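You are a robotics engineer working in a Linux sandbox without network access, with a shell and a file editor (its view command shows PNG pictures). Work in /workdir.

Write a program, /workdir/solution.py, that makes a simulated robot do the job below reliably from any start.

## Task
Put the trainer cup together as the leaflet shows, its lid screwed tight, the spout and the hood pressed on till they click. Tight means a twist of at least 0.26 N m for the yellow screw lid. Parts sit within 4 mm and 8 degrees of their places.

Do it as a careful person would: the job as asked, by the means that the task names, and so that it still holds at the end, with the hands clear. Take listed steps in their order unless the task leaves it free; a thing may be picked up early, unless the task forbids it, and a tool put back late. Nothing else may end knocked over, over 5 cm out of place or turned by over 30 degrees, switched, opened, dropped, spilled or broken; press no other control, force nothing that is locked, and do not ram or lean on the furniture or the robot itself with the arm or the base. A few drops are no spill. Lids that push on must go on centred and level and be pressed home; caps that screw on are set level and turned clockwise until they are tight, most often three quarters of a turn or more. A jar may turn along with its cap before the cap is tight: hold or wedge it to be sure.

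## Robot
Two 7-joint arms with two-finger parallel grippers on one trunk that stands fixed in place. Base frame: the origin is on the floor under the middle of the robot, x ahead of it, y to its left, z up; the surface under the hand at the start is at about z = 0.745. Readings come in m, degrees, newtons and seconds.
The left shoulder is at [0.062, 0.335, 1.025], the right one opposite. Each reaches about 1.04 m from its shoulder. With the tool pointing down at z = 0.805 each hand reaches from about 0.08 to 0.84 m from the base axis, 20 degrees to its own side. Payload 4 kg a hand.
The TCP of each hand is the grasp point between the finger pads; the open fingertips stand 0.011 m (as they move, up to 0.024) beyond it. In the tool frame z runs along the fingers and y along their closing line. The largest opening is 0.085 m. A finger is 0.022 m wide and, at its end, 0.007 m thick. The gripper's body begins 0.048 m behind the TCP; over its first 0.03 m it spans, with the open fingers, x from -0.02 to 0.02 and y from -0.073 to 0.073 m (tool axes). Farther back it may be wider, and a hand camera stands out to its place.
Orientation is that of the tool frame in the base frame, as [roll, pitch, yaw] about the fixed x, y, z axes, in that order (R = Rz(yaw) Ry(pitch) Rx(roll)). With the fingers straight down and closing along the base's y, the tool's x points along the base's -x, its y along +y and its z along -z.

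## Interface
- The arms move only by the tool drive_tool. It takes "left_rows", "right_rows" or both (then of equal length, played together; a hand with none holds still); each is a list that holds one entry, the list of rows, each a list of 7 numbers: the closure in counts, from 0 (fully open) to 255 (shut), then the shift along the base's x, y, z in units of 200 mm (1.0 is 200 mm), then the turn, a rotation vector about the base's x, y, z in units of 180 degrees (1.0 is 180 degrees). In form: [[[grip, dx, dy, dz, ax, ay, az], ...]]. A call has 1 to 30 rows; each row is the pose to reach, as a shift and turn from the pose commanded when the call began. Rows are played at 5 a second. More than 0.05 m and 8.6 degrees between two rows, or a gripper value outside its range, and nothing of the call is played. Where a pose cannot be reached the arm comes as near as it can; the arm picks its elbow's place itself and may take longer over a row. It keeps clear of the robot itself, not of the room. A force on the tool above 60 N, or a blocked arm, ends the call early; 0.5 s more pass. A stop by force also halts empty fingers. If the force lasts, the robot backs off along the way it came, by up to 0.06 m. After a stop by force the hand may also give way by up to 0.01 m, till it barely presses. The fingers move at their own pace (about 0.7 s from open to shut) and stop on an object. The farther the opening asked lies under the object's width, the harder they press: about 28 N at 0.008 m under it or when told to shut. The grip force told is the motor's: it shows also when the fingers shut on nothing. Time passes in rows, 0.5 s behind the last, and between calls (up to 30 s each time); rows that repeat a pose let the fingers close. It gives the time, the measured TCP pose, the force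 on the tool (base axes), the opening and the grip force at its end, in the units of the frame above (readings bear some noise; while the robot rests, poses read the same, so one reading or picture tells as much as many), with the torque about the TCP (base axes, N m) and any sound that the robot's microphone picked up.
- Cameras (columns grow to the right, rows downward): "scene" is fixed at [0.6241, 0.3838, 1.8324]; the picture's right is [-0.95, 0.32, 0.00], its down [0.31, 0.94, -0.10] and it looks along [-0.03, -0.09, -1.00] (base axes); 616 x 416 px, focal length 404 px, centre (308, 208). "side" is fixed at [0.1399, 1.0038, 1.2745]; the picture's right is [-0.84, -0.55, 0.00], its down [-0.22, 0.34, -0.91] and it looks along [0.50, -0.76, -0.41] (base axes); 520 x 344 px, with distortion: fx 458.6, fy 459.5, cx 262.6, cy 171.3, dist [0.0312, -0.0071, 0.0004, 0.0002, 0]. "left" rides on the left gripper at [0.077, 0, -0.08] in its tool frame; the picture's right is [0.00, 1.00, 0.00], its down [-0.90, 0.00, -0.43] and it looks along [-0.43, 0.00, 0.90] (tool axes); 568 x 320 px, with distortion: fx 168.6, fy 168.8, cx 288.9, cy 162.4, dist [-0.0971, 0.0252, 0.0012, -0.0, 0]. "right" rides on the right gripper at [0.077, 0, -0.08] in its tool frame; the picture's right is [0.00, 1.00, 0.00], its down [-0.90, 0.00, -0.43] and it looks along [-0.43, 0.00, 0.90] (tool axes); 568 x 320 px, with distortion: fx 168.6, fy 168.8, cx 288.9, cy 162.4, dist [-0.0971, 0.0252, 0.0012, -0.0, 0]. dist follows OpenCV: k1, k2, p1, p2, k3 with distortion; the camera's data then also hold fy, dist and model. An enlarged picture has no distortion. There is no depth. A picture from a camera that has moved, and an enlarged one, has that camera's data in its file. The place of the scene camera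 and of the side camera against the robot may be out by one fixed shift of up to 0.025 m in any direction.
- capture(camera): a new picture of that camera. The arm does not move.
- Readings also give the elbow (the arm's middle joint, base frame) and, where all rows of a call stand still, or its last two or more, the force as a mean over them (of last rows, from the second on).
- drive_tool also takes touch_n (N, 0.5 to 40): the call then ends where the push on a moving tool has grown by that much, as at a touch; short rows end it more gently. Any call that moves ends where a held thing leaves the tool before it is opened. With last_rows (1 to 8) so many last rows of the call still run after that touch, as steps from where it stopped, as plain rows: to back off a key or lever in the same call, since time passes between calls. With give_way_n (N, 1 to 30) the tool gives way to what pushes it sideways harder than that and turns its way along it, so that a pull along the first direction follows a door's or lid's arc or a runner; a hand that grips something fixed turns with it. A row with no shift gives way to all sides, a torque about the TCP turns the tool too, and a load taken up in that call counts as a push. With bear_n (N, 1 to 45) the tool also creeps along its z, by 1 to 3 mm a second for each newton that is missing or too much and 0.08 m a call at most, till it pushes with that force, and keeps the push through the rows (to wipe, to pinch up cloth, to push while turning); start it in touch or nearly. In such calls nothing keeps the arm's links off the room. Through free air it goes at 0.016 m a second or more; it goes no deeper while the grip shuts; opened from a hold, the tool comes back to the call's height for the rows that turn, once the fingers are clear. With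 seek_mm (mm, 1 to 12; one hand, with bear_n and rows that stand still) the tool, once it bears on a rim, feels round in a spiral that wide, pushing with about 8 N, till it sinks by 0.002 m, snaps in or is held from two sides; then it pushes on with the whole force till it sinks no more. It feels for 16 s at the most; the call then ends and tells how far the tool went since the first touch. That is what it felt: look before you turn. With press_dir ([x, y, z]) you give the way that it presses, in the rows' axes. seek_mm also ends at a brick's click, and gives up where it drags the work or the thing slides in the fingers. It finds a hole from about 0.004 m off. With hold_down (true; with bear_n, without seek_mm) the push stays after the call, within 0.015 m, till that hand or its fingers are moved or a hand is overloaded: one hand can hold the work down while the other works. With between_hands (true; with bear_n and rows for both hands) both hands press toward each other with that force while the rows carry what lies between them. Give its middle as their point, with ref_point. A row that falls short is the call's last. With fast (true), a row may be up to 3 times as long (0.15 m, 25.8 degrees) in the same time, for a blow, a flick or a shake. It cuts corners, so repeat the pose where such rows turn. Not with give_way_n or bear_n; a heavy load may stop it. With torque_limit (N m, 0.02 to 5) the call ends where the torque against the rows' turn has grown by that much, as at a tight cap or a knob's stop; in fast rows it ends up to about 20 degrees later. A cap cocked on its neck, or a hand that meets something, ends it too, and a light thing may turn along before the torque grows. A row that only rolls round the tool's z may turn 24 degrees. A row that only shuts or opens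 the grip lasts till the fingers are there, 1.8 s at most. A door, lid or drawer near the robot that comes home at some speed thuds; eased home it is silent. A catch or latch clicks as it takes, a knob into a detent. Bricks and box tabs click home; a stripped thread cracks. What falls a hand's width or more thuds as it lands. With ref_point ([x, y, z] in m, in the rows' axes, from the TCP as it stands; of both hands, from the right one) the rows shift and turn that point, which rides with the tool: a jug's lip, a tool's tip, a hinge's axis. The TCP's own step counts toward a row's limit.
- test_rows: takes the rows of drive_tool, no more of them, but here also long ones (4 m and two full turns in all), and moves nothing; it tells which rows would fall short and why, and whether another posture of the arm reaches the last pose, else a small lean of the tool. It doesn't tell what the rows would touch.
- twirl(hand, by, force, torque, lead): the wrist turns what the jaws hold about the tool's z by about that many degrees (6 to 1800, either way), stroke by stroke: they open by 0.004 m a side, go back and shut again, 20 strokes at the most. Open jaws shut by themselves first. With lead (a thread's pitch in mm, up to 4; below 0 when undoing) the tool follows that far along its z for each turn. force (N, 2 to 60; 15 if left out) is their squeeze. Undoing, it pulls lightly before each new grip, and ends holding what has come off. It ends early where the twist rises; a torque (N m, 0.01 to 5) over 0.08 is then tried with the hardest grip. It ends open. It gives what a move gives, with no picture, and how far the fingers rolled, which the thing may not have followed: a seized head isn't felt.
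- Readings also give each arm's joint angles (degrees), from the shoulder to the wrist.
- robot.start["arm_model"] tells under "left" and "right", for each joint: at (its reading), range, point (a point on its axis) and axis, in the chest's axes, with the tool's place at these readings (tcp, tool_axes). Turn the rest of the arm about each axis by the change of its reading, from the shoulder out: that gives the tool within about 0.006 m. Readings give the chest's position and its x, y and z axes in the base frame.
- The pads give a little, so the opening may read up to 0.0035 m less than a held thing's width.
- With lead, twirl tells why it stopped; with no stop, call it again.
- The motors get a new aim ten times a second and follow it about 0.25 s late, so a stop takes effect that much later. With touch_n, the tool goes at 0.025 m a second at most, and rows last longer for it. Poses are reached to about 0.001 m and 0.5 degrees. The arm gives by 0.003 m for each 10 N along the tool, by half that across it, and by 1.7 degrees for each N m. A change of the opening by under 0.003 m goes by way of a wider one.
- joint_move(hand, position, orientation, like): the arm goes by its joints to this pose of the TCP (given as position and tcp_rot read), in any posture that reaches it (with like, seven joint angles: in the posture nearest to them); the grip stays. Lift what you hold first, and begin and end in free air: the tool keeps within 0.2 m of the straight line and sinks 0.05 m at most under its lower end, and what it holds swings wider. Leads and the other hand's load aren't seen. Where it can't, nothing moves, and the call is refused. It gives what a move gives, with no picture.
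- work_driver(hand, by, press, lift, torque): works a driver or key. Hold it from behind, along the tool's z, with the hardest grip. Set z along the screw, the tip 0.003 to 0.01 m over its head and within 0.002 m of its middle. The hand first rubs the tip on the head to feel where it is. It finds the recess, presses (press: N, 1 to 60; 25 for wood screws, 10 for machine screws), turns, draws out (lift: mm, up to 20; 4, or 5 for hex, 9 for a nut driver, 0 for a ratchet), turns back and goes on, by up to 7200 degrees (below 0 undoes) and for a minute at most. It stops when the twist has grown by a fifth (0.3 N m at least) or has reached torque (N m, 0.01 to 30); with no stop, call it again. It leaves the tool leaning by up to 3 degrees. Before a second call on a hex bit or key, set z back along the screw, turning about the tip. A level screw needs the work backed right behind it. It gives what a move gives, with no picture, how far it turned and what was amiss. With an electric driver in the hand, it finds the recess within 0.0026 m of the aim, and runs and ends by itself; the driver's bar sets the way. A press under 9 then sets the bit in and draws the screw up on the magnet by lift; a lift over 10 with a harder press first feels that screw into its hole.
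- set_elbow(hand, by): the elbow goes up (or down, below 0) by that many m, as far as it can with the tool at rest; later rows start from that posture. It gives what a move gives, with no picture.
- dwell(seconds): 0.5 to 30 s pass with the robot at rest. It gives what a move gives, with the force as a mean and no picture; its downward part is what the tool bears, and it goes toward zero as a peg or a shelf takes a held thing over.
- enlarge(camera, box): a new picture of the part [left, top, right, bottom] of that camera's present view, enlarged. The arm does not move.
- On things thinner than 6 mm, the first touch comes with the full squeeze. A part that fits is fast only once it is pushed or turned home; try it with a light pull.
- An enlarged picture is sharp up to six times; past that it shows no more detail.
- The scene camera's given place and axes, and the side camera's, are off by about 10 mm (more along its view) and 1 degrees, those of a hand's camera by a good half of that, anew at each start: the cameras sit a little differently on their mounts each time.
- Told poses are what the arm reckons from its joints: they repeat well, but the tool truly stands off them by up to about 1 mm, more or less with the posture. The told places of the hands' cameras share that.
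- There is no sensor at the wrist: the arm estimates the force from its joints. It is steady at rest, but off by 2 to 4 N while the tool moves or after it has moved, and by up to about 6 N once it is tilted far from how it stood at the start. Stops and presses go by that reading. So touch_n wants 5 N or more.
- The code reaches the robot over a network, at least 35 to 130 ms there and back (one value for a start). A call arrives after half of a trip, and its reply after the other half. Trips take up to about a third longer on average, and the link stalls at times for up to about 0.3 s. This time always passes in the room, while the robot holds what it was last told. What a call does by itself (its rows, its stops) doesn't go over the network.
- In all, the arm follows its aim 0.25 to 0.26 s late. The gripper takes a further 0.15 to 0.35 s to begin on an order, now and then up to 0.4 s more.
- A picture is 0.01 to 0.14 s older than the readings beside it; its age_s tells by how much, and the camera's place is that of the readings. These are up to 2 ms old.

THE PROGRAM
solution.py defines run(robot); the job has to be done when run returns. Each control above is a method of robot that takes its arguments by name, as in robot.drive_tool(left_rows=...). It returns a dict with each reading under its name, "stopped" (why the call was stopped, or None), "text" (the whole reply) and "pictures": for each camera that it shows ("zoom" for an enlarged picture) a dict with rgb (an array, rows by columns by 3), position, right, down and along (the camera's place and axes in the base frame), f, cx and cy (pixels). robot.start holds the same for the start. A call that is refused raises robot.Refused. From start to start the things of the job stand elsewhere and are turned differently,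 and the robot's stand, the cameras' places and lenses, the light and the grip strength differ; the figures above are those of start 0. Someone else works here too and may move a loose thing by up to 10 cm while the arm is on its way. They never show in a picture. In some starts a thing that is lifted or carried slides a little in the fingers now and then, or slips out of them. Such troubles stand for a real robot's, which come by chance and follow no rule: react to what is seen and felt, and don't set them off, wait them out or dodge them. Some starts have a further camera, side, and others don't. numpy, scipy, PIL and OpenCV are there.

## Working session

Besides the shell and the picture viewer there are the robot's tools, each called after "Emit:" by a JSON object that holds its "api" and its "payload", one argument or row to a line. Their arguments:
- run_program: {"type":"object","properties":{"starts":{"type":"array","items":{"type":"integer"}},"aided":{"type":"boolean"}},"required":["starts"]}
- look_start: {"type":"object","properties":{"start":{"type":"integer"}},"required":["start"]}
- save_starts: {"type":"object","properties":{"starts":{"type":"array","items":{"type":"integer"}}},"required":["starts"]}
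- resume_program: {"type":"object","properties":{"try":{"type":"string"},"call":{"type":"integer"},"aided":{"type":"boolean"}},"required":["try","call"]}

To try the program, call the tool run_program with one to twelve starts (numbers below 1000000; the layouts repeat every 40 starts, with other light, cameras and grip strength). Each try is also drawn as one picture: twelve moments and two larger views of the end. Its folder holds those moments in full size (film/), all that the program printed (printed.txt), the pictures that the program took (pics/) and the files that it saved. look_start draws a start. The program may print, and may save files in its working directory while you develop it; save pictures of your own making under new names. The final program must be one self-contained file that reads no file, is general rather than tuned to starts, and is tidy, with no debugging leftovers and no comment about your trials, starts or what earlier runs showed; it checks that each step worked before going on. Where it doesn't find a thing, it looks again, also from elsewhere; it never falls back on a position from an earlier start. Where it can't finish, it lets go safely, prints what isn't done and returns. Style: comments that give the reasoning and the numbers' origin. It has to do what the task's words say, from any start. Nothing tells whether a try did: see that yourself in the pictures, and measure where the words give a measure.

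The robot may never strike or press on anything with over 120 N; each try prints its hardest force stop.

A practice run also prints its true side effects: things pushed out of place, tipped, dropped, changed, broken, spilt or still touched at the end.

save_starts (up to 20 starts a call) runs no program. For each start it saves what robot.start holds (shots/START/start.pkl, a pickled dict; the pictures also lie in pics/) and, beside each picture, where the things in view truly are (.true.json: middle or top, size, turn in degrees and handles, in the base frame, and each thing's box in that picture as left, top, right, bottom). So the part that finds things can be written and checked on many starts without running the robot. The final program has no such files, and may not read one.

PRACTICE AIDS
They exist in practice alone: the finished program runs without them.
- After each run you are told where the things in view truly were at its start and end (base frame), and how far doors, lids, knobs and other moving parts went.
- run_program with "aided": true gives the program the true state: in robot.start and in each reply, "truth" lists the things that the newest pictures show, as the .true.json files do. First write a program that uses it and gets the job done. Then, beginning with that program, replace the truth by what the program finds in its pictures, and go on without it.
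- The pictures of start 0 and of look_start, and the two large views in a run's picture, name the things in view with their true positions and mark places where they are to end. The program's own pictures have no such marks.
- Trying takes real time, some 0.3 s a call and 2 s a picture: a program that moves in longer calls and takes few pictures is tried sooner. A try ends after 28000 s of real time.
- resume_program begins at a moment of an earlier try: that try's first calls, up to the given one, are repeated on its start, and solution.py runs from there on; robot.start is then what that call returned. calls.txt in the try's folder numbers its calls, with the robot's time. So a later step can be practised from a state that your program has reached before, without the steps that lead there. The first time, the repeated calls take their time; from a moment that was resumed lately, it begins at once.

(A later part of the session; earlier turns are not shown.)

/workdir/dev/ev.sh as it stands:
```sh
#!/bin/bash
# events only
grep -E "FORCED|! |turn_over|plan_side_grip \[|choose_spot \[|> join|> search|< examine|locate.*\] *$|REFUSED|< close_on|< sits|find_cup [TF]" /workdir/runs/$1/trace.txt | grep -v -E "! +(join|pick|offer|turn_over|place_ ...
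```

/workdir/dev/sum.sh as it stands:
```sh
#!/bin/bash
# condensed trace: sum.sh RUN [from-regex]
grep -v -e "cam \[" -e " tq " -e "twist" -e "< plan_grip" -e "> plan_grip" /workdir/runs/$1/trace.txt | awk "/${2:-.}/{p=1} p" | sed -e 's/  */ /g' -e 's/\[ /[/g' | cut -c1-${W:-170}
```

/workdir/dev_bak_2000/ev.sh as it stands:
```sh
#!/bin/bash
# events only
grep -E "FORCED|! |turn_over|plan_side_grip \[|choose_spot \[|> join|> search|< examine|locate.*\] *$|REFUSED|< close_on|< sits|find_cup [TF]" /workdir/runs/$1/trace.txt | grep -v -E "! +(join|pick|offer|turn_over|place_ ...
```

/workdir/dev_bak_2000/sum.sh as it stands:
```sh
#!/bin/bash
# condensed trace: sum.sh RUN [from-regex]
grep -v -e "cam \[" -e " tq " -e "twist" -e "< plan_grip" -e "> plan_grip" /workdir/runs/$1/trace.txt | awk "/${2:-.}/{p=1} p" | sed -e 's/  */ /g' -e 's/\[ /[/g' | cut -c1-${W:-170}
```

Emit:
{"api": "run_program", "payload": {
  "starts": [122,123,124,125,126,127],
  "aided": true
}}

```text
start 122: the program ran to its end; ended at 1644 s after 881 calls; force stops 0; side effects: none; picture: runs/040_start122/film.png
truly, at the start (base frame, m): blue trainer cup middle [0.562, 0.276, 0.799], turned -11.0 degrees; orange handle ring middle [0.504, 0.573, 0.775], turned 115.0 degrees; green fruit basket middle [0.713, 0.681, 0.777], turned 154.0 degrees; white inner straw middle [0.656, 0.5, 0.813], turned 90.0 degrees; pink seal ring middle [0.67, 0.331, 0.751], turned -55.0 degrees; yellow screw lid middle [0.519, 0.376, 0.767], turned -75.0 degrees; teal spout middle [0.606, -0.02, 0.763], turned -133.0 degrees; purple hood middle [0.552, 0.054, 0.772], turned 65.0 degrees; cream tray middle [0.611, 0.545, 0.764], turned -90.0 degrees; white tray middle [0.611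, 0.115, 0.751], turned -90.0 degrees
truly, at the end (base frame, m): blue trainer cup middle [0.344, 0.209, 0.799], turned -2.0 degrees; orange handle ring middle [0.344, 0.208, 0.809], turned -2.0 degrees; green fruit basket middle [0.345, 0.209, 0.83], turned -147.0 degrees; white inner straw middle [0.345, 0.209, 0.817], turned 56.0 degrees; pink seal ring middle [0.345, 0.208, 0.862], turned -151.0 degrees; yellow screw lid middle [0.345, 0.209, 0.862], turned 88.0 degrees; teal spout middle [0.345, 0.209, 0.89], turned 104.0 degrees; purple hood middle [0.345, 0.209, 0.895], turned 106.0 degrees; cream tray middle [0.611, 0.545, 0.764], turned -90.0 degrees; trainer cup leaflet middle [0.836, 0.315, 0.878], turned -90.0 degrees; white tray middle [0.611, 0.115, 0.751], turned -90.0 degrees
While standing the cup: the left hand was stopped (forced drop of cup).
While putting on the handle ring: the left hand was stopped (forced drop of handle ring).
While putting on the fruit basket: the left hand was stopped (forced drop of fruit basket).
While putting on the straw: the left hand was stopped (forced drop of straw).
While putting on the seal ring: the left hand was stopped (forced drop of seal ring).
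While putting on the screw lid: the left hand was stopped (forced drop of screw lid).
While putting on the spout: the left hand was stopped (forced drop of spout).
While putting on the hood: the left hand was stopped (forced drop of hood).
The trainer cup is together.
real 2411 cpu 151

start 123: the program ran to its end; ended at 1642 s after 867 calls; force stops 0; side effects: trainer handles is still touched; picture: runs/040_start123/film.png
truly, at the start (base frame, m): blue trainer cup middle [0.512, 0.22, 0.799], turned -103.0 degrees; orange handle ring middle [0.463, 0.343, 0.773], turned 134.0 degrees; green fruit basket middle [0.554, 0.499, 0.78], turned 91.0 degrees; white inner straw middle [0.603, 0.401, 0.813], turned 102.0 degrees; pink seal ring middle [0.649, -0.113, 0.751], turned -162.0 degrees; yellow screw lid middle [0.546, -0.126, 0.767], turned 97.0 degrees; teal spout middle [0.415, 0.088, 0.763], turned 142.0 degrees; purple hood middle [0.626, 0.078, 0.772], turned -122.0 degrees; cream tray middle [0.55, 0.436, 0.764], turned -78.0 degrees; white tray middle [0.561, 0.015, 0.751], turned -78.0 degrees; trainer cup leaflet middle [0.794, 0.23, 0.878], turned -90.0 degrees
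truly, at the end (base frame, m): blue trainer cup middle [0.353, 0.451, 0.799], turned -92.0 degrees; orange handle ring middle [0.22, 0.157, 0.76], turned 156.0 degrees; green fruit basket middle [0.554, 0.499, 0.78], turned 91.0 degrees; white inner straw middle [0.603, 0.401, 0.813], turned 102.0 degrees; pink seal ring middle [0.649, -0.113, 0.751], turned -162.0 degrees; yellow screw lid middle [0.546, -0.126, 0.767], turned 97.0 degrees; teal spout middle [0.415, 0.088, 0.763], turned 142.0 degrees; purple hood middle [0.626, 0.078, 0.772], turned -122.0 degrees; cream tray middle [0.55, 0.436, 0.764], turned -78.0 degrees; trainer cup leaflet middle [0.794, 0.23, 0.878], turned -90.0 degrees
While standing the cup: the left hand was stopped (forced drop of cup).
While putting on the handle ring: the left hand was stopped (forced drop of handle ring).
While putting on the handle ring: the handle ring could not be stood up.
While putting on the handle ring: the handle ring could not be stood up.
While putting on the handle ring: the handle ring could not be stood up.
While putting on the handle ring: the handle ring could not be stood up.
Not done: putting on the handle ring, putting on the fruit basket, putting on the straw, putting on the seal ring, putting on the screw lid, tightening the lid, putting on the spout, putting on the hood
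real 2306 cpu 195

start 124: the program ran to its end; ended at 803 s after 496 calls; force stops 0; side effects: trainer seal on the floor; picture: runs/040_start124/film.png
truly, at the start (base frame, m): blue trainer cup middle [0.653, 0.221, 0.799], turned -86.0 degrees; orange handle ring middle [0.59, 0.349, 0.773], turned 115.0 degrees; green fruit basket middle [0.596, 0.545, 0.78], turned -116.0 degrees; white inner straw middle [0.742, 0.446, 0.813], turned 100.0 degrees; pink seal ring middle [0.694, 0.301, 0.751], turned -46.0 degrees; yellow screw lid middle [0.686, -0.078, 0.767], turned -29.0 degrees; teal spout middle [0.783, 0.146, 0.767], turned 171.0 degrees; purple hood middle [0.567, 0.169, 0.768], turned 140.0 degrees
truly, at the end (base frame, m): blue trainer cup middle [0.429, 0.201, 0.799], turned 1.0 degrees; orange handle ring middle [0.429, 0.2, 0.809], turned -179.0 degrees; green fruit basket middle [0.429, 0.2, 0.83], turned -53.0 degrees; white inner straw middle [0.428, 0.2, 0.817], turned 95.0 degrees; pink seal ring middle [-1.207, 0.504, 0.006], turned 23.0 degrees; yellow screw lid middle [0.686, -0.078, 0.767], turned -29.0 degrees; teal spout middle [0.783, 0.146, 0.767], turned 171.0 degrees; purple hood middle [0.567, 0.169, 0.768], turned 140.0 degrees; white tray middle [0.711, 0.065, 0.751], turned -90.0 degrees; cream tray middle [0.69, 0.483, 0.764], turned -80.0 degrees
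While standing the cup: the left hand was stopped (forced drop of cup).
While putting on the handle ring: the left hand was stopped (forced drop of handle ring).
While putting on the fruit basket: the left hand was stopped (forced drop of fruit basket).
While putting on the straw: the left hand was stopped (forced drop of straw).
While putting on the seal ring: the left hand was stopped (forced drop of seal ring).
While putting on the seal ring: the seal ring is nowhere to be seen.
While putting on the seal ring: the seal ring is nowhere to be seen.
While putting on the seal ring: the seal ring is nowhere to be seen.
While putting on the seal ring: the seal ring is nowhere to be seen.
Not done: putting on the seal ring, putting on the screw lid, tightening the lid, putting on the spout, putting on the hood
real 1260 cpu 81

start 125: the program ran to its end; ended at 1263 s after 688 calls; force stops 0; side effects: none; picture: runs/040_start125/film.png
truly, at the start (base frame, m): blue trainer cup middle [0.563, 0.352, 0.799], turned -139.0 degrees; orange handle ring middle [0.438, 0.329, 0.773], turned -23.0 degrees; green fruit basket middle [0.597, 0.697, 0.78], turned 118.0 degrees; white inner straw middle [0.563, 0.583, 0.813], turned 84.0 degrees; pink seal ring middle [0.415, 0.215, 0.751], turned 131.0 degrees; yellow screw lid middle [0.591, 0.024, 0.767], turned 56.0 degrees; teal spout middle [0.552, 0.224, 0.767], turned 71.0 degrees; purple hood middle [0.705, 0.107, 0.768], turned 69.0 degrees; cream tray middle [0.523, 0.633, 0.764], turned -96.0 degrees; white tray middle [0.561, 0.165, 0.751], turned -90.0 degrees
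truly, at the end (base frame, m): blue trainer cup middle [0.215, 0.171, 0.799], turned -3.0 degrees; orange handle ring middle [0.215, 0.172, 0.809], turned -25.0 degrees; green fruit basket middle [0.216, 0.172, 0.83], turned 58.0 degrees; white inner straw middle [0.217, 0.173, 0.817], turned -54.0 degrees; pink seal ring middle [0.217, 0.172, 0.862], turned 147.0 degrees; yellow screw lid middle [0.465, 0.424, 0.767], turned -159.0 degrees; teal spout middle [0.552, 0.224, 0.767], turned 71.0 degrees; purple hood middle [0.705, 0.107, 0.768], turned 69.0 degrees; white tray middle [0.561, 0.165, 0.751], turned -90.0 degrees
While standing the cup: the left hand was stopped (forced drop of cup).
While putting on the handle ring: the left hand was stopped (forced drop of handle ring).
While putting on the fruit basket: the left hand was stopped (forced drop of fruit basket).
While putting on the straw: the left hand was stopped (forced drop of straw).
While putting on the seal ring: the left hand was stopped (forced drop of seal ring).
While putting on the screw lid: the left hand was stopped (forced drop of screw lid).
While putting on the screw lid: the screw lid does not go on.
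While putting on the screw lid: the screw lid does not go on.
While putting on the screw lid: the screw lid does not go on.
While putting on the screw lid: the screw lid does not go on.
Not done: putting on the screw lid, tightening the lid, putting on the spout, putting on the hood
real 1934 cpu 138

start 126: the program ran to its end; ended at 1870 s after 991 calls; force stops 0; side effects: none; picture: runs/040_start126/film.png
truly, at the start (base frame, m): blue trainer cup middle [0.667, 0.35, 0.799], turned 70.0 degrees; orange handle ring middle [0.566, 0.545, 0.777], turned 107.0 degrees; green fruit basket middle [0.749, 0.682, 0.777], turned 72.0 degrees; white inner straw middle [0.685, 0.493, 0.813], turned 90.0 degrees; pink seal ring middle [0.747, 0.301, 0.751], turned 90.0 degrees; yellow screw lid middle [0.55, 0.359, 0.767], turned -6.0 degrees; teal spout middle [0.636, -0.024, 0.763], turned -104.0 degrees; purple hood middle [0.513, 0.157, 0.768], turned -104.0 degrees; cream tray middle [0.64, 0.538, 0.764], turned -90.0 degrees; white tray middle [0.661, 0.115, 0.751], turned -90.0 degrees
truly, at the end (base frame, m): blue trainer cup middle [0.382, 0.215, 0.799], turned -2.0 degrees; orange handle ring middle [0.382, 0.215, 0.809], turned 179.0 degrees; green fruit basket middle [0.381, 0.215, 0.83], turned -161.0 degrees; white inner straw middle [0.381, 0.215, 0.817], turned 51.0 degrees; pink seal ring middle [0.396, 0.474, 0.769], turned 60.0 degrees; yellow screw lid middle [0.55, 0.359, 0.767], turned -6.0 degrees; teal spout middle [0.636, -0.024, 0.763], turned -104.0 degrees; purple hood middle [0.524, 0.152, 0.768], turned -100.0 degrees; white tray middle [0.661, 0.115, 0.751], turned -90.0 degrees
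While standing the cup: the left hand was stopped (forced drop of cup).
While putting on the handle ring: the left hand was stopped (forced drop of handle ring).
While putting on the fruit basket: the left hand was stopped (forced drop of fruit basket).
While putting on the straw: the left hand was stopped (forced drop of straw).
While putting on the seal ring: the left hand was stopped (forced drop of seal ring).
While putting on the seal ring: the left arm was stopped (left hand): the held thing left the tool; the commanded pose is now the measured one.
While putting on the seal ring: the left hand was stopped in row 5 (left hand): the held thing left the tool; the commanded pose is now the measured one.
While putting on the seal ring: the seal ring is nowhere to be seen.
While putting on the seal ring: the seal ring is nowhere to be seen.
Not done: putting on the seal ring, putting on the screw lid, tightening the lid, putting on the spout, putting on the hood
real 2381 cpu 126

start 127: the program ran to its end; ended at 1560 s after 886 calls; force stops 0; side effects: none; picture: runs/040_start127/film.png
truly, at the start (base frame, m): blue trainer cup middle [0.708, 0.278, 0.799], turned 135.0 degrees; orange handle ring middle [0.509, 0.48, 0.773], turned 74.0 degrees; green fruit basket middle [0.613, 0.44, 0.78], turned 145.0 degrees; white inner straw middle [0.686, 0.396, 0.813], turned 85.0 degrees; pink seal ring middle [0.604, -0.102, 0.754], turned 66.0 degrees; yellow screw lid middle [0.609, 0.162, 0.767], turned 177.0 degrees; teal spout middle [0.605, 0.064, 0.767], turned -107.0 degrees; purple hood middle [0.71, 0.165, 0.768], turned 82.0 degrees; cream tray middle [0.646, 0.445, 0.764], turned -95.0 degrees
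truly, at the end (base frame, m): blue trainer cup middle [0.39, 0.208, 0.799], turned -6.0 degrees; orange handle ring middle [0.389, 0.208, 0.809], turned 169.0 degrees; green fruit basket middle [0.39, 0.207, 0.83], turned 137.0 degrees; white inner straw middle [0.389, 0.208, 0.817], turned 63.0 degrees; pink seal ring middle [0.389, 0.208, 0.862], turned 41.0 degrees; yellow screw lid middle [0.39, 0.208, 0.862], turned 0.0 degrees; teal spout middle [0.39, 0.208, 0.89], turned -72.0 degrees; purple hood middle [0.39, 0.208, 0.895], turned 45.0 degrees; cream tray middle [0.645, 0.445, 0.764], turned -95.0 degrees
truly, parts that move: top pan unit pan drawer slides from 0 (shut) to 595 (open) mm: 0 at the start, 0 to 0 on the way, 0 at the end
While standing the cup: the left hand was stopped (forced drop of cup).
While putting on the handle ring: the left hand was stopped (forced drop of handle ring).
While putting on the fruit basket: the left hand was stopped (forced drop of fruit basket).
While putting on the straw: the left hand was stopped (forced drop of straw).
While putting on the seal ring: the left hand was stopped (forced drop of seal ring).
While putting on the screw lid: the left hand was stopped (forced drop of screw lid).
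While putting on the spout: the left hand was stopped (forced drop of spout).
While putting on the hood: the left hand was stopped (forced drop of hood).
The trainer cup is together.
real 2366 cpu 122
```

```bash
cd /workdir; W=170 dev/ev.sh 040_start123 | head -60
```

```text
 45.1 #22 < close_on True
 51.2 #24 FORCED DROP cup [283.6 208.7 882. ]
 56.1 #27 > search cup
 63.0 #33 locate cup 0.94 [298.3 211. 745.3] lean 1 err[-0.2 1.8 0.3] tilt 0.6/0 yaw 4.6/-89.0 [0.299, 0.209, 0.799]
 76.5 #41 locate cup 0.68 [299.7 210.5 748.4] lean 1 err[1.2 1.8 3.4] tilt 0.5/0 yaw 12.9/-89.0 [0.299, 0.209, 0.799]
 93.5 #52 < close_on True
 135.0 #71 > join handle ring
 144.8 #79 < close_on True
 151.2 #81 FORCED DROP handle ring [283.4 209.6 889.3]
 170.2 #90 < find_cup True
 170.2 #90 > join handle ring
 170.2 #90 > search handle ring
 176.4 #96 locate handle ring 0.00 [283.8 209.6 745. ] lean 0 err[-8.3 -23.3 9.1] tilt 0.3/66 yaw -179.8/-168.0 [0.292, 0.233, 0.764]
 176.4 #96 locate handle ring 0.00 [283.8 209.6 745. ] lean 0 err[-8.3 -23.3 9.1] tilt 0.3/66 yaw -179.8/-168.0 [0.292, 0.233, 0.764]
 190.4 #104 locate handle ring 0.00 [283.8 209.6 745. ] lean 0 err[-8.3 -23.3 9.1] tilt 0.3/66 yaw -179.8/-168.0 [0.292, 0.233, 0.764]
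 212.7 #119 locate handle ring 0.65 [299.7 208.7 756.8] lean 68 err[1.4 1. 3.5] tilt 67.5/66 yaw -168.0/-168.0 [0.292, 0.233, 0.764]
 229.4 #127 locate handle ring 0.83 [298.2 208.8 754.1] lean 66 err[0.8 0.9 1.5] tilt 66.1/66 yaw -168.3/-168.0 [0.292, 0.233, 0.764]
 246.8 #138 < close_on True
 246.8 #138 < choose_spot [352. 451. 858.] b-120 t0
 277.2 #148 > search handle ring
 283.8 #154 locate handle ring 0.83 [297.4 209. 752.7] lean 66 err[0.2 1.2 0.2] tilt 65.8/66 yaw -168.4/-168.0 [0.292, 0.233, 0.764]
 298.6 #162 locate handle ring 0.88 [298.2 208.7 754.2] lean 66 err[0.9 0.9 1.6] tilt 66.0/66 yaw -168.4/-168.0 [0.292, 0.233, 0.764]
 306.1 #165 > turn_over handle ring
 306.1 #165 < plan_side_grip [-56. 9. 40.] b90 t30
 333.6 #178 > search handle ring
 340.6 #184 locate handle ring 0.78 [248.6 214. 752.3] lean 65 err[-0.1 1.9 -0. ] tilt 65.5/66 yaw 148.8/149.0 [0.262, 0.234, 0.764]
 355.6 #192 locate handle ring 0.87 [249.9 213.4 754.4] lean 66 err[1.1 1.4 2. ] tilt 65.8/66 yaw 148.9/149.0 [0.262, 0.234, 0.764]
 363.3 #195 > turn_over handle ring
 363.3 #195 < plan_side_grip [-56. 4. 42.] b-90 t15
 386.5 #208 > search handle ring
 393.8 #214 locate handle ring 0.84 [222.2 220.2 752.9] lean 66 err[-0.5 2. 0.6] tilt 65.6/66 yaw 120.3/120.0 [0.245, 0.231, 0.764]
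 408.7 #222 locate handle ring 0.84 [223.7 219.6 754.1] lean 66 err[0.8 1.6 1.7] tilt 65.6/66 yaw 120.3/120.0 [0.245, 0.231, 0.764]
 417.2 #225 > turn_over handle ring
 417.2 #225 < plan_side_grip [-56. 4. 42.] b-90 t15
 439.4 #238 > search handle ring
 446.8 #244 locate handle ring 0.88 [201.6 240.5 752.9] lean 66 err[0.3 1.9 0.4] tilt 66.0/66 yaw 88.8/89.0 [0.227, 0.238, 0.764]
 461.9 #252 locate handle ring 0.91 [202.3 239.9 754. ] lean 66 err[1. 1.3 1.4] tilt 66.0/66 yaw 88.7/89.0 [0.227, 0.238, 0.764]
 470.0 #255 > turn_over handle ring
 470.0 #255 < plan_side_grip [56. 9. 40.] b90 t30
 503.0 #268 > search handle ring
 510.2 #274 locate handle ring 0.84 [217.5 190.4 752.8] lean 66 err[0.3 1. 0.2] tilt 66.1/66 yaw 136.4/137.0 [0.235, 0.208, 0.764]
 525.5 #282 locate handle ring 0.91 [218.8 190.6 754.2] lean 66 err[1.4 1.2 1.8] tilt 65.7/66 yaw 136.6/137.0 [0.235, 0.208, 0.764]
 533.9 #285 > turn_over handle ring
 533.9 #285 < plan_side_grip [56. 4. 42.] b90 t15
 566.4 #298 > search handle ring
 573.9 #304 locate handle ring 0.86 [232.8 165.1 752.8] lean 66 err[0.1 2.2 0.3] tilt 65.8/66 yaw 168.4/168.0 [0.238, 0.188, 0.764]
 588.6 #312 locate handle ring 0.91 [234.1 164.7 754.2] lean 66 err[1.2 1.9 1.7] tilt 65.9/66 yaw 168.4/168.0 [0.238, 0.188, 0.764]
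 596.7 #315 > turn_over handle ring
 596.7 #315 < plan_side_grip [-56. 4. 42.] b90 t15
 626.1 #328 ! stand_up Trouble('the handle ring could not be stood up')
 628.9 #331 > join handle ring
 628.9 #331 > search handle ring
 636.3 #337 locate handle ring 0.88 [200.5 163.1 757.7] lean 61 err[0.1 1.8 10.6] tilt 60.5/61 yaw 140.0/140.0 [0.215, 0.181, 0.761]
 651.2 #345 locate handle ring 0.91 [201.6 162.8 758.1] lean 60 err[1.1 1.6 11. ] tilt 60.4/61 yaw 140.0/140.0 [0.215, 0.181, 0.761]
 660.0 #348 > turn_over handle ring
 660.0 #348 < plan_side_grip [-56. 4. 42.] b-90 t15
 674.5 #356 > search handle ring
 682.2 #362 locate handle ring 0.87 [204. 162.9 758.3] lean 60 err[-0.7 1.9 11.6] tilt 59.5/60 yaw 145.6/146.0 [0.217, 0.182, 0.761]
 697.0 #370 locate handle ring 0.78 [207. 162.4 759.3] lean 60 err[-0. 1.1 13.5] tilt 59.7/60 yaw 148.5/151.0 [0.218, 0.183, 0.76]
 705.5 #373 > turn_over handle ring
```

View /workdir/runs/040_start123/film.png

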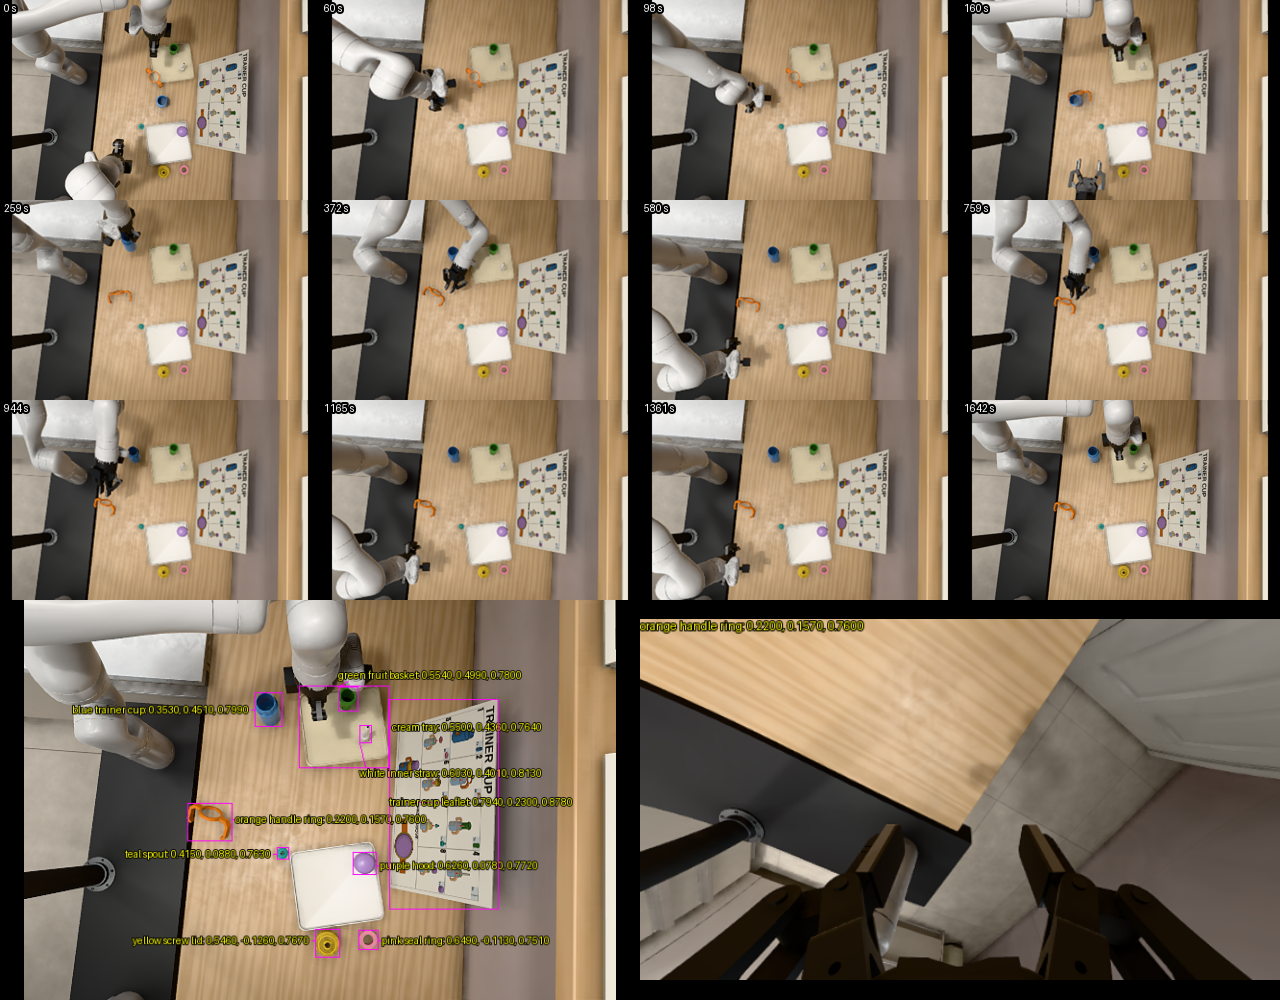

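```bash
cd /workdir && W=210 dev/sum.sh 040_start123 "turn_over" | head -52; ls runs/040_start123/pics | sed -n '1,3p'; grep -n "FIT" runs/040_start123/trace.txt | sed -n '14,26p'
```

```text
 306.1 #165 > turn_over handle ring
 306.1 #165 > plan_side_grip handle ring
 306.1 #165 < plan_side_grip [-56. 9. 40.] b90 t30
 306.1 #165 > swoop [335. 304. 852.] b-78 t36
 307.3 #166 . drive l 3 [480.6 400.7 1060.1] o21.1 g0 F [-1.1 -1.2 -0.4] q [-8 16 2 85 0 79 0] 
 308.1 #167 . drive l 1 [480. 400.5 1039.9] o21.1 g0 F [-0.4 -1.1 0.7] q [-9 17 2 88 0 76 0] 
 314.0 #168 . joint l 0 [334.6 304. 1040.2] o21.1 g0 F [0.4 -0.9 1.6] q [65 -21 80 120 -17 66 100] 
 316.6 #169 . drive l 10 [334.3 303.4 851.6] o21.1 g0 F [-0.3 -1.7 0.7] q [102 -41 121 138 -3 26 106] 
 316.6 #170 FIT 17 ri0.97
 316.6 #170 handle ring [297.2 207.8 754.2] lean 66.0 err[-0.1 -0. 1.6] tilt 66.0/66 yaw -168.5/-168.0 
 317.7 #171 . drive l 2 [335.9 286.3 826.2] o21.1 g0 F [1.1 -0.6 0.6] q [108 -45 126 140 -1 18 104] 
 321.1 #172 . drive l 14 {'touch_n': 6} [344.4 252.2 778.7] o21.1 g0 F [0.1 0. 1.2] q [121 -53 134 142 1 3 102] 
 322.5 #173 . drive l 2 [344.4 252.2 778.7] o0.0 g22 F [0.1 -0.2 1.2] q [121 -53 134 142 1 3 102] 
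 323.9 #174 . drive l 2 [344.4 252.2 778.7] o20.8 g0 F [0. -0.2 1.2] q [121 -53 134 142 1 3 102] 
 325.1 #175 . drive l 3 [338.3 281.1 819.1] o20.8 g0 F [-1. -1.1 -0.3] q [110 -46 126 141 1 16 102] 
 325.1 #175 > withdraw
 326.3 #176 . drive l 3 [337.8 280.6 838.7] o20.8 g0 F [-1.3 -1.3 -0.7] q [108 -43 123 140 -3 20 104] 
 327.9 #177 . drive l 5 [338.2 280.6 1039.6] o20.8 g0 F [-0.6 -0.5 -0.3] q [66 -21 76 122 -18 62 97] 
 333.6 #178 . joint l 0 [479.7 399.9 1040.1] o20.8 g0 F [-1.2 -2. 1.3] q [-9 17 1 88 0 76 0] 
 333.6 #178 > search handle ring
 333.6 #178 > park_right
 337.2 #179 . drive l 11 [354.8 222. 1044.2] o85.1 g0 F [1. 0.6 0.9] q [11 -2 -13 110 4 66 -40] 
 340.6 #182 . drive l 13 [312.2 174. 1044.7] o85.1 g0 F [-0.4 1.4 1.2] q [17 -6 -11 113 -4 66 19] 
 340.6 #184 locate handle ring 0.78 [248.6 214. 752.3] lean 65 err[-0.1 1.9 -0. ] tilt 65.5/66 yaw 148.8/149.0 [0.262, 0.234, 0.764]
 340.6 #184 > examine handle ring [261.9 235.9 764. ]
 346.6 #185 . drive l 11 [265.3 16.6 974.6] o85.1 g0 F [-0.5 -1. -0.3] q [57 11 -6 109 10 57 -68] 
 349.7 #187 . drive l 12 [378.3 237. 974.1] o85.1 g0 F [-0.1 -0.9 0.1] q [28 3 10 119 2 51 -18] 
 352.8 #189 . drive l 12 [265.8 456.3 974.2] o85.1 g0 F [-0.7 -1.5 0.6] q [13 -14 42 130 6 54 25] 
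 355.6 #191 . drive l 10 [265.7 266.4 974.2] o85.1 g0 F [0.3 -0.1 0.6] q [19 -14 -1 133 3 54 -22] 
 355.6 #192 locate handle ring 0.87 [249.9 213.4 754.4] lean 66 err[1.1 1.4 2. ] tilt 65.8/66 yaw 148.9/149.0 [0.262, 0.234, 0.764]
 355.6 #192 > withdraw
 359.8 #193 . drive l 3 [265.4 266.5 994.4] o85.1 g0 F [-0.5 0.1 -0.2] q [19 -15 -1 130 3 58 -21] 
 360.8 #194 . drive l 2 [265.7 266.3 1040.5] o85.1 g0 F [-0.5 -1.7 -1.2] q [19 -18 -1 122 2 68 -21] 
 363.3 #195 . joint l 0 [480. 400.2 1039.7] o85.1 g0 F [-0.5 -1.4 0.8] q [-10 17 0 88 0 76 0] 
 363.3 #195 > park_right
 363.3 #195 > turn_over handle ring
 363.3 #195 > plan_side_grip handle ring
 363.3 #195 < plan_side_grip [-56. 4. 42.] b-90 t15
 363.3 #195 > swoop [352. 275. 833.] b59 t51
 365.1 #196 . drive l 3 [479.7 399.8 1060.1] o21.1 g0 F [-0.7 -0.7 0.2] q [-10 16 0 85 0 79 0] 
 365.9 #197 . drive l 1 [480. 399.8 1040.7] o21.1 g0 F [-0.4 -0.7 2.1] q [-10 17 0 87 0 76 0] 
 369.2 #198 . joint l 0 [351.8 275.4 1040.1] o21.1 g0 F [-0.4 -1.3 0.5] q [-49 32 -44 97 -18 91 -50] 
 371.8 #199 . drive l 10 [352.1 275. 832.9] o21.1 g0 F [-1.2 -1.9 1.9] q [-43 54 -35 107 -9 62 -41] 
 371.8 #200 FIT 18 ri0.76
 371.8 #200 handle ring [252.9 215.3 754.4] lean 65.8 err[3.4 3.7 2. ] tilt 65.8/66 yaw 150.5/149.0 
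 372.9 #201 . drive l 2 [342.6 259.7 814.6] o21.1 g0 F [-1.5 -0.5 1.1] q [-42 55 -35 111 -10 57 -41] 
 376.4 #202 . drive l 14 {'touch_n': 6} [319.7 218.9 776.7] o21.1 g0 F [-1.3 -1.1 1.3] q [-39 60 -35 117 -11 45 -40] 
 377.7 #203 . drive l 2 [319.8 218.9 776.7] o0.0 g20 F [-1.3 -1.3 1.4] q [-39 60 -34 117 -11 45 -40] 
 379.1 #204 . drive l 2 [319.8 218.9 776.7] o20.8 g0 F [-1.3 -1.2 1.4] q [-39 60 -35 117 -11 45 -40] 
 380.3 #205 . drive l 3 [339. 253.1 808.9] o20.8 g0 F [-1.8 -2.3 -0.1] q [-42 56 -36 112 -9 55 -42] 
 380.3 #205 > withdraw
 381.5 #206 . drive l 3 [339.1 252.9 828.6] o20.8 g0 F [-1.1 -2. -0.5] q [-43 53 -36 112 -10 57 -42] 
000_left.json
000_left.png
000_right.json
177: 170.2 #90     FIT 14 cu0.64
221: 240.0 #133     FIT 15 cu0.82
228: 243.9 #136      FIT 16 cu0.89
272: 316.6 #170     FIT 17 ri0.97
307: 371.8 #200     FIT 18 ri0.76
342: 424.8 #230     FIT 19 ri0.87
377: 483.1 #260     FIT 20 ri0.99
412: 546.8 #290     FIT 21 ri0.92
447: 607.3 #320     FIT 22 ri0.93
492: 668.4 #353     FIT 23 ri0.24
522: 713.9 #378     FIT 24 ri0.08
552: 759.4 #403     FIT 25 ri0.20
582: 805.1 #428     FIT 26 ri0.22
```

```bash
cd /workdir && W=170 dev/ev.sh 040_start125 | awk '/join screw/{p=1} p' | head -30; W=190 dev/sum.sh 040_start125 "FORCED DROP screw" | awk '/> offer/{p=1} p' | head -48
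```

```text
 648.4 #342 > join screw lid
 660.5 #350 < close_on True
 669.0 #352 FORCED DROP screw lid [256.5 178.8 931.8]
 689.9 #361 < find_cup True
 689.9 #361 > join screw lid
 689.9 #361 > search screw lid
 698.0 #367 locate screw lid 0.70 [405.3 203.9 750.2] lean 4 err[0.7 -1.6 5.1] tilt 3.9/180 [0.406, 0.205, 0.767]
 711.8 #375 locate screw lid 0.97 [405.5 204.5 749.2] lean 0 err[-0.6 -0.6 4.2] tilt 0.4/180 [0.406, 0.205, 0.767]
 730.7 #387 < close_on True
 828.0 #441 < choose_spot [464. 422. 771.] b-120 t1
 860.1 #455 < find_cup True
 860.1 #455 > join screw lid
 870.0 #461 < close_on False
 877.5 #468 < close_on False
 887.5 #477 < close_on True
 962.5 #528 < choose_spot [464. 422. 771.] b-120 t0
 995.2 #542 < find_cup True
 995.2 #542 > join screw lid
1007.7 #550 < close_on True
1089.7 #601 < choose_spot [464. 422. 771.] b-120 t1
1122.4 #615 < find_cup True
1122.4 #615 > join screw lid
1133.8 #623 < close_on True
1230.4 #674 < choose_spot [461. 418. 765.] b-120 t21
1262.6 #688 < find_cup True
 730.7 #387 > offer screw lid [0. 0. 0.]
 735.3 #388 . drive l 20 [216.4 171.3 937.4] o58.8 g33 F [-1.2 -0.3 -1.9] q [26 -2 -18 131 -1 51 -43] 
 742.9 #389 . joint r 0 [399.6 -50.3 1000.3] o68.4 g0 F [6.4 -3.7 0.1] q [-18 40 -18 127 99 -70 -17] el [31. -42. 135.] 
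 746.5 #390 . drive r 15 [247.3 88.5 825.8] o68.4 g0 F [4.5 -3.7 0.7] q [10 80 -23 141 57 -76 46] el [47. -26. 110.] 
 746.5 #392 FIT 61 li0.67 li0.98 cu0.97 6.7s
 746.5 #392 screw lid [215.2 170.9 911.4] lean 0.8 err[-0.6 0.1 13.4] tilt 0.8/179 held [0.7 -0.2 6.8] [0.2 -0.5]
 746.5 #392 cup [213.3 172.3 745. ] lean 0.0 err[-0.7 0.3 0. ] tilt 0.0/0 yaw -23.8/-3.0 
 754.8 #393 . drive l 5 [213.9 172.3 916. ] o58.8 g33 F [-1.6 -0.3 -1. ] q [27 0 -19 134 0 46 -45] 
 754.8 #395 FIT 62 li0.63 li0.88 cu0.85 0.3s
 754.8 #395 screw lid [213.1 172.1 890.1] lean 0.8 err[0.4 0.3 13.1] tilt 0.8/179 held [0.6 -0.2 6.7] [0.6 -0.7]
 754.8 #395 cup [213.6 172.5 745. ] lean 0.0 err[-0.4 0.5 0. ] tilt 0.0/0 yaw -23.7/-3.0 
 756.4 #396 . drive l 3 [214.8 172.9 915.8] o58.8 g33 F [-0.9 -0.3 -1.5] q [27 0 -19 134 1 46 -47] 
 758.0 #397 . drive l 10 {'touch_n': 6} [213.6 172.6 900.8] o58.8 g33 F [-1.6 -0.8 -0.2] q [28 2 -19 136 2 42 -49] stopped in row 5 (left hand): the force on the tool changed by as much as w
 758.0 #397 < offer np.False_
 758.0 #397 > offer screw lid [0. 1.2 0. ]
 760.0 #398 . drive l 7 [213.8 172.2 927.8] o58.8 g33 F [-1.5 -0.8 -1.8] q [27 -2 -19 133 1 49 -47] 
 761.8 #399 . drive r 6 [246.8 89.2 825.8] o68.4 g0 F [3.8 -1.6 1.1] q [11 80 -23 140 57 -76 46] el [47. -26. 110.] 
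 761.8 #401 FIT 63 li0.68 li0.91 cu0.94 0.3s
 761.8 #401 screw lid [213.1 172.1 902.2] lean 0.2 err[-0.8 -0.9 13.2] tilt 0.2/180 held [0.7 -0.2 6.6] [0.8 -0.9]
 761.8 #401 cup [213.5 172.3 745. ] lean 0.0 err[-0.5 0.3 0. ] tilt 0.0/0 yaw -23.8/-3.0 
 763.6 #402 . drive l 4 [213.6 173.3 915.8] o58.8 g33 F [-1.6 0.2 -1.7] q [28 0 -20 134 2 46 -48] 
 763.6 #404 FIT 64 li0.63 li0.90 cu0.82 0.3s
 763.6 #404 screw lid [213. 173.2 890.1] lean 0.3 err[-0. 0.1 13.1] tilt 0.3/179 held [0.8 -0.1 6.7] [0.9 -0.8]
 763.6 #404 cup [213.5 172.5 745. ] lean 0.0 err[-0.5 0.5 0. ] tilt 0.0/0 yaw -23.7/-3.0 
 765.3 #405 . drive l 3 [213.9 174.6 915.8] o58.8 g33 F [-0.9 -0.3 -1.1] q [27 0 -19 134 1 46 -47] 
 766.6 #406 . drive l 10 {'touch_n': 6} [214.6 173.9 906.6] o58.8 g32 F [-0.8 -0.6 -1.2] q [27 2 -19 136 2 44 -48] stopped in row 4 (left hand): the force on the tool changed by as much as w
 766.6 #406 < offer np.False_
 766.6 #406 > offer screw lid [0. -1.2 0. ]
 771.4 #407 . drive l 20 [214.1 173.4 927.5] o58.8 g32 F [-0.2 -0.1 -1.1] q [31 -2 -12 134 -2 48 108] 
 773.1 #408 . drive l 6 [213.8 173.6 928.2] o58.8 g32 F [-0.3 0.1 -2.1] q [31 -2 -12 133 -2 49 124] 
 774.9 #409 . drive r 6 [246.8 89.2 825.9] o68.4 g0 F [4.9 -2.5 1.7] q [11 80 -23 140 57 -76 46] el [47. -26. 110.] 
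 774.9 #411 FIT 65 li0.70 li0.82 cu0.87 0.2s
 774.9 #411 screw lid [213.2 173.6 902.4] lean 0.5 err[-1.6 -0.3 13.4] tilt 0.5/180 held [0.4 0. 6.8] [0.6 -0.5]
 774.9 #411 cup [212.8 171.9 745. ] lean 0.0 err[-1.2 -0.1 0. ] tilt 0.0/0 yaw -24.2/-3.0 
 776.8 #412 . drive l 4 [213.4 170.5 915.6] o58.8 g32 F [-1.3 0.4 -1.2] q [32 0 -13 135 -1 45 121] 
 776.8 #414 FIT 66 li0.66 li0.78 cu0.79 0.3s
 776.8 #414 screw lid [213.2 170.3 889.9] lean 0.3 err[-1.8 0.3 12.9] tilt 0.3/180 held [0.3 0.1 6.8] [0.7 -0.3]
 776.8 #414 cup [212.9 172.4 745. ] lean 0.0 err[-1.1 0.4 0. ] tilt 0.0/0 yaw -23.9/-3.0 
 778.5 #415 . drive l 3 [213.1 171.1 915.6] o58.8 g33 F [-1.2 0.7 -1.4] q [32 0 -13 135 -1 45 121] 
 780.0 #416 . drive l 10 {'touch_n': 6} [213. 171.9 900.7] o58.8 g33 F [-0.9 0.1 -1.3] q [32 2 -13 137 0 41 121] stopped in row 5 (left hand): the force on the tool changed by as much as was
 780.0 #416 < offer np.False_
 780.0 #416 > offer screw lid [0. 2.4 0. ]
 784.9 #417 . drive l 21 [212.6 171.3 927.7] o58.8 g32 F [-1.2 -1. -1.7] q [26 -2 -19 134 0 48 -30] 
 786.7 #418 . drive l 6 [212.3 171.2 927.5] o58.8 g33 F [-1. -1.5 -1.4] q [26 -2 -20 133 0 48 -46] 
 788.5 #419 . drive r 6 [246.8 89.2 825.9] o68.4 g0 F [6. -3.7 0. ] q [11 80 -23 140 57 -76 46] el [47. -26. 110.] 
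 788.5 #421 FIT 67 li0.70 li0.95 cu0.88 0.2s
 788.5 #421 screw lid [211.9 170.9 902.3] lean 0.5 err[-0.2 0.1 13.3] tilt 0.5/179 held [0.8 -0.1 6.4] [0.7 -0.5]
 788.5 #421 cup [213.5 172.2 745. ] lean 0.0 err[-0.5 0.2 0. ] tilt 0.0/0 yaw -23.8/-3.0 
```

```bash
cd /workdir && W=170 dev/ev.sh 040_start125 | awk '/join screw/{exit} {print}' | cut -c1-150 | head -70; grep -E " cup \[" runs/040_start125/trace.txt | sed -e 's/  */ /g' | cut -c1-100 | awk 'NR%4==0' | head -24
```

```text
 43.5 #22 < close_on True
 51.0 #24 FORCED DROP cup [330.7 144.8 882.3]
 56.1 #27 > search cup
 63.3 #33 locate cup 0.94 [378.5 141.1 745.1] lean 0 err[-0.2 -1. 0.1] tilt 0.3/0 yaw -3.1/-141.0 [0.379, 0.142, 0.799]
 77.1 #41 locate cup 0.80 [379.4 140.6 747.2] lean 0 err[0.3 -1.3 2.2] tilt 0.1/0 yaw -3.5/-141.0 [0.379, 0.142, 0.799]
 94.5 #52 < close_on True
 154.3 #81 > join handle ring
 164.1 #89 < close_on True
 169.7 #91 FORCED DROP handle ring [305.2 197.9 884.5]
 188.3 #100 < find_cup True
 188.3 #100 > join handle ring
 188.3 #100 > search handle ring
 194.7 #106 locate handle ring 0.92 [318.1 221.3 745.3] lean 1 err[-1. 0.1 0.4] tilt 0.6/0 yaw 172.7/-7.0 [0.319, 0.221, 0.773]
 208.2 #114 locate handle ring 0.91 [318.5 220.9 746.6] lean 0 err[-0.5 -0.1 1.8] tilt 0.1/0 yaw 172.8/-7.0 [0.319, 0.221, 0.773]
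 228.3 #126 < close_on True
 255.6 #143 < sits np.True_
 255.6 #143 > join fruit basket
 267.7 #151 < close_on True
 280.0 #154 FORCED DROP fruit basket [217.3 172.3 951.8]
 298.9 #163 < find_cup True
 298.9 #163 > join fruit basket
 298.9 #163 > search fruit basket
 305.2 #169 locate fruit basket 0.82 [235.9 228.9 745.2] lean 1 err[-1.2 -0.8 -0.3] tilt 0.7/0 [0.237, 0.23, 0.777]
 318.1 #177 locate fruit basket 0.95 [236.9 228.7 746.4] lean 0 err[-0.3 -1.1 0.9] tilt 0.4/0 [0.237, 0.23, 0.777]
 336.1 #188 < close_on True
 363.9 #203 < sits True
 363.9 #203 > join straw
 378.3 #212 < close_on True
 388.6 #215 FORCED DROP straw [238.6 198.9 1014. ]
 406.7 #224 < find_cup True
 406.7 #224 > join straw
 406.7 #224 > search straw
 413.5 #230 locate straw 0.89 [269.1 221.6 757.1] lean 90 err[-1.5 -0.4 2. ] tilt 90.1/95 [0.326, 0.255, 0.755]
 432.5 #238 locate straw 0.86 [270.3 221.1 762.1] lean 95 err[-0.7 -0.7 2. ] tilt 94.5/95 [0.326, 0.255, 0.755]
 444.8 #241 > turn_over straw
 444.8 #241 < plan_side_grip [0. 18. 89.] b-90 t60
 457.3 #249 < choose_spot [355. 467. 836.] b-100 t60
 490.0 #259 > search straw
 496.1 #265 locate straw 0.87 [351.4 447. 745. ] lean 0 err[-0.9 -0.8 0.5] tilt 0.3/0 [0.352, 0.448, 0.809]
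 515.1 #273 locate straw 0.83 [352. 447.1 746.3] lean 0 err[-0.1 -0.8 1.8] tilt 0.1/0 [0.352, 0.448, 0.809]
 537.2 #284 < close_on True
 568.5 #299 < sits True
 568.5 #299 > join seal ring
 578.3 #307 < close_on True
 585.7 #309 FORCED DROP seal ring [217.2 171.5 931.5]
 607.8 #320 < find_cup False
 607.8 #320 > join seal ring
 607.8 #320 > search seal ring
 614.9 #326 locate seal ring 0.00 [215.4 171.4 745. ] lean 0 err[1.4 0.4 -111. ] tilt 0.2/0 [0.214, 0.171, 0.862]
 614.9 #326 locate seal ring 0.00 [215.4 171.4 745. ] lean 0 err[1.4 0.4 -111. ] tilt 0.2/0 [0.214, 0.171, 0.862]
 626.8 #334 locate seal ring 0.89 [213.2 170.1 857. ] lean 1 err[-1. -0.9 1. ] tilt 1.3/0 [0.214, 0.171, 0.862]
 648.4 #342 < sits True
 51.0 #24 FORCED DROP cup [330.7 144.8 882.3]
 111.8 #60 cup [280.7 150.2 746.8] lean 0.1 err[-0.3 0.3 1.8] tilt 0.1/0 yaw -0.0/-110.0 
 147.0 #76 cup [280.6 149.2 745. ] lean 0.0 err[-1.4 -0.8 0. ] tilt 0.0/0 yaw 0.0/-51.0 
 244.3 #130 cup [213.5 170.3 746.7] lean 0.0 err[-1.4 -1.6 1.7] tilt 0.0/0 yaw -0.0/-3.0 
 255.6 #143 cup [213.9 171.4 746.7] lean 0.0 err[-1.1 -0.6 1.7] tilt 0.0/0 yaw -14.5/-3.0 
 363.9 #203 cup [212.8 171.2 746.7] lean 0.0 err[-1.2 -0.8 1.7] tilt 0.0/0 yaw -15.1/-3.0 
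 568.5 #299 cup [213.6 171.3 746.7] lean 0.0 err[-0.4 -0.7 1.7] tilt 0.0/0 yaw -15.4/-3.0 
 689.9 #361 cup [212.7 170.9 745. ] lean 0.0 err[-1.3 -1.1 0. ] tilt 0.0/0 yaw -21.7/-3.0 
 689.9 #361 cup [212.7 170.9 745. ] lean 0.0 err[-1.3 -1.1 0. ] tilt 0.0/0 yaw -21.8/-3.0 
 689.9 #361 cup [213.4 169.5 745. ] lean 0.0 err[-0.6 -2.5 0. ] tilt 0.0/0 yaw -88.1/-3.0 
 754.8 #395 cup [213.6 172.5 745. ] lean 0.0 err[-0.4 0.5 0. ] tilt 0.0/0 yaw -23.7/-3.0 
 776.8 #414 cup [212.9 172.4 745. ] lean 0.0 err[-1.1 0.4 0. ] tilt 0.0/0 yaw -23.9/-3.0 
 803.3 #434 cup [212.9 172.3 745. ] lean 0.0 err[-1.1 0.3 0. ] tilt 0.0/0 yaw -23.9/-3.0 
 860.1 #455 cup [212.8 171.1 745. ] lean 0.0 err[-1.2 -0.9 0. ] tilt 0.0/0 yaw -21.6/-3.0 
 860.1 #455 cup [211.7 171.2 745. ] lean 0.0 err[-2.3 -0.8 0. ] tilt 0.0/0 yaw 31.0/-3.0 
 860.1 #455 cup [211.3 170.8 745. ] lean 0.0 err[-2.7 -1.2 0. ] tilt 0.0/0 yaw 53.3/-3.0 
 914.3 #491 cup [213.7 172.2 745. ] lean 0.0 err[-0.3 0.2 0. ] tilt 0.0/0 yaw -23.8/-3.0 
 932.4 #509 cup [214.1 172.1 745. ] lean 0.0 err[0.1 0.1 0. ] tilt 0.0/0 yaw -23.7/-3.0 
 995.2 #542 cup [213.9 173.5 745. ] lean 0.0 
 995.2 #542 cup [213.9 173.5 745. ] lean 0.0 
 995.2 #542 cup [214.5 172.5 745. ] lean 0.0 
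 995.2 #542 cup [212.3 173.2 745. ] lean 0.0 
1037.3 #567 cup [214. 171.8 745. ] lean 0.0 err[-1. 0.8 0. ] tilt 0.0/0 yaw -23.9/-3.0 
1055.1 #585 cup [214.3 171.9 745. ] lean 0.0 err[-0.7 0.9 0. ] tilt 0.0/0 yaw -24.0/-3.0 
```

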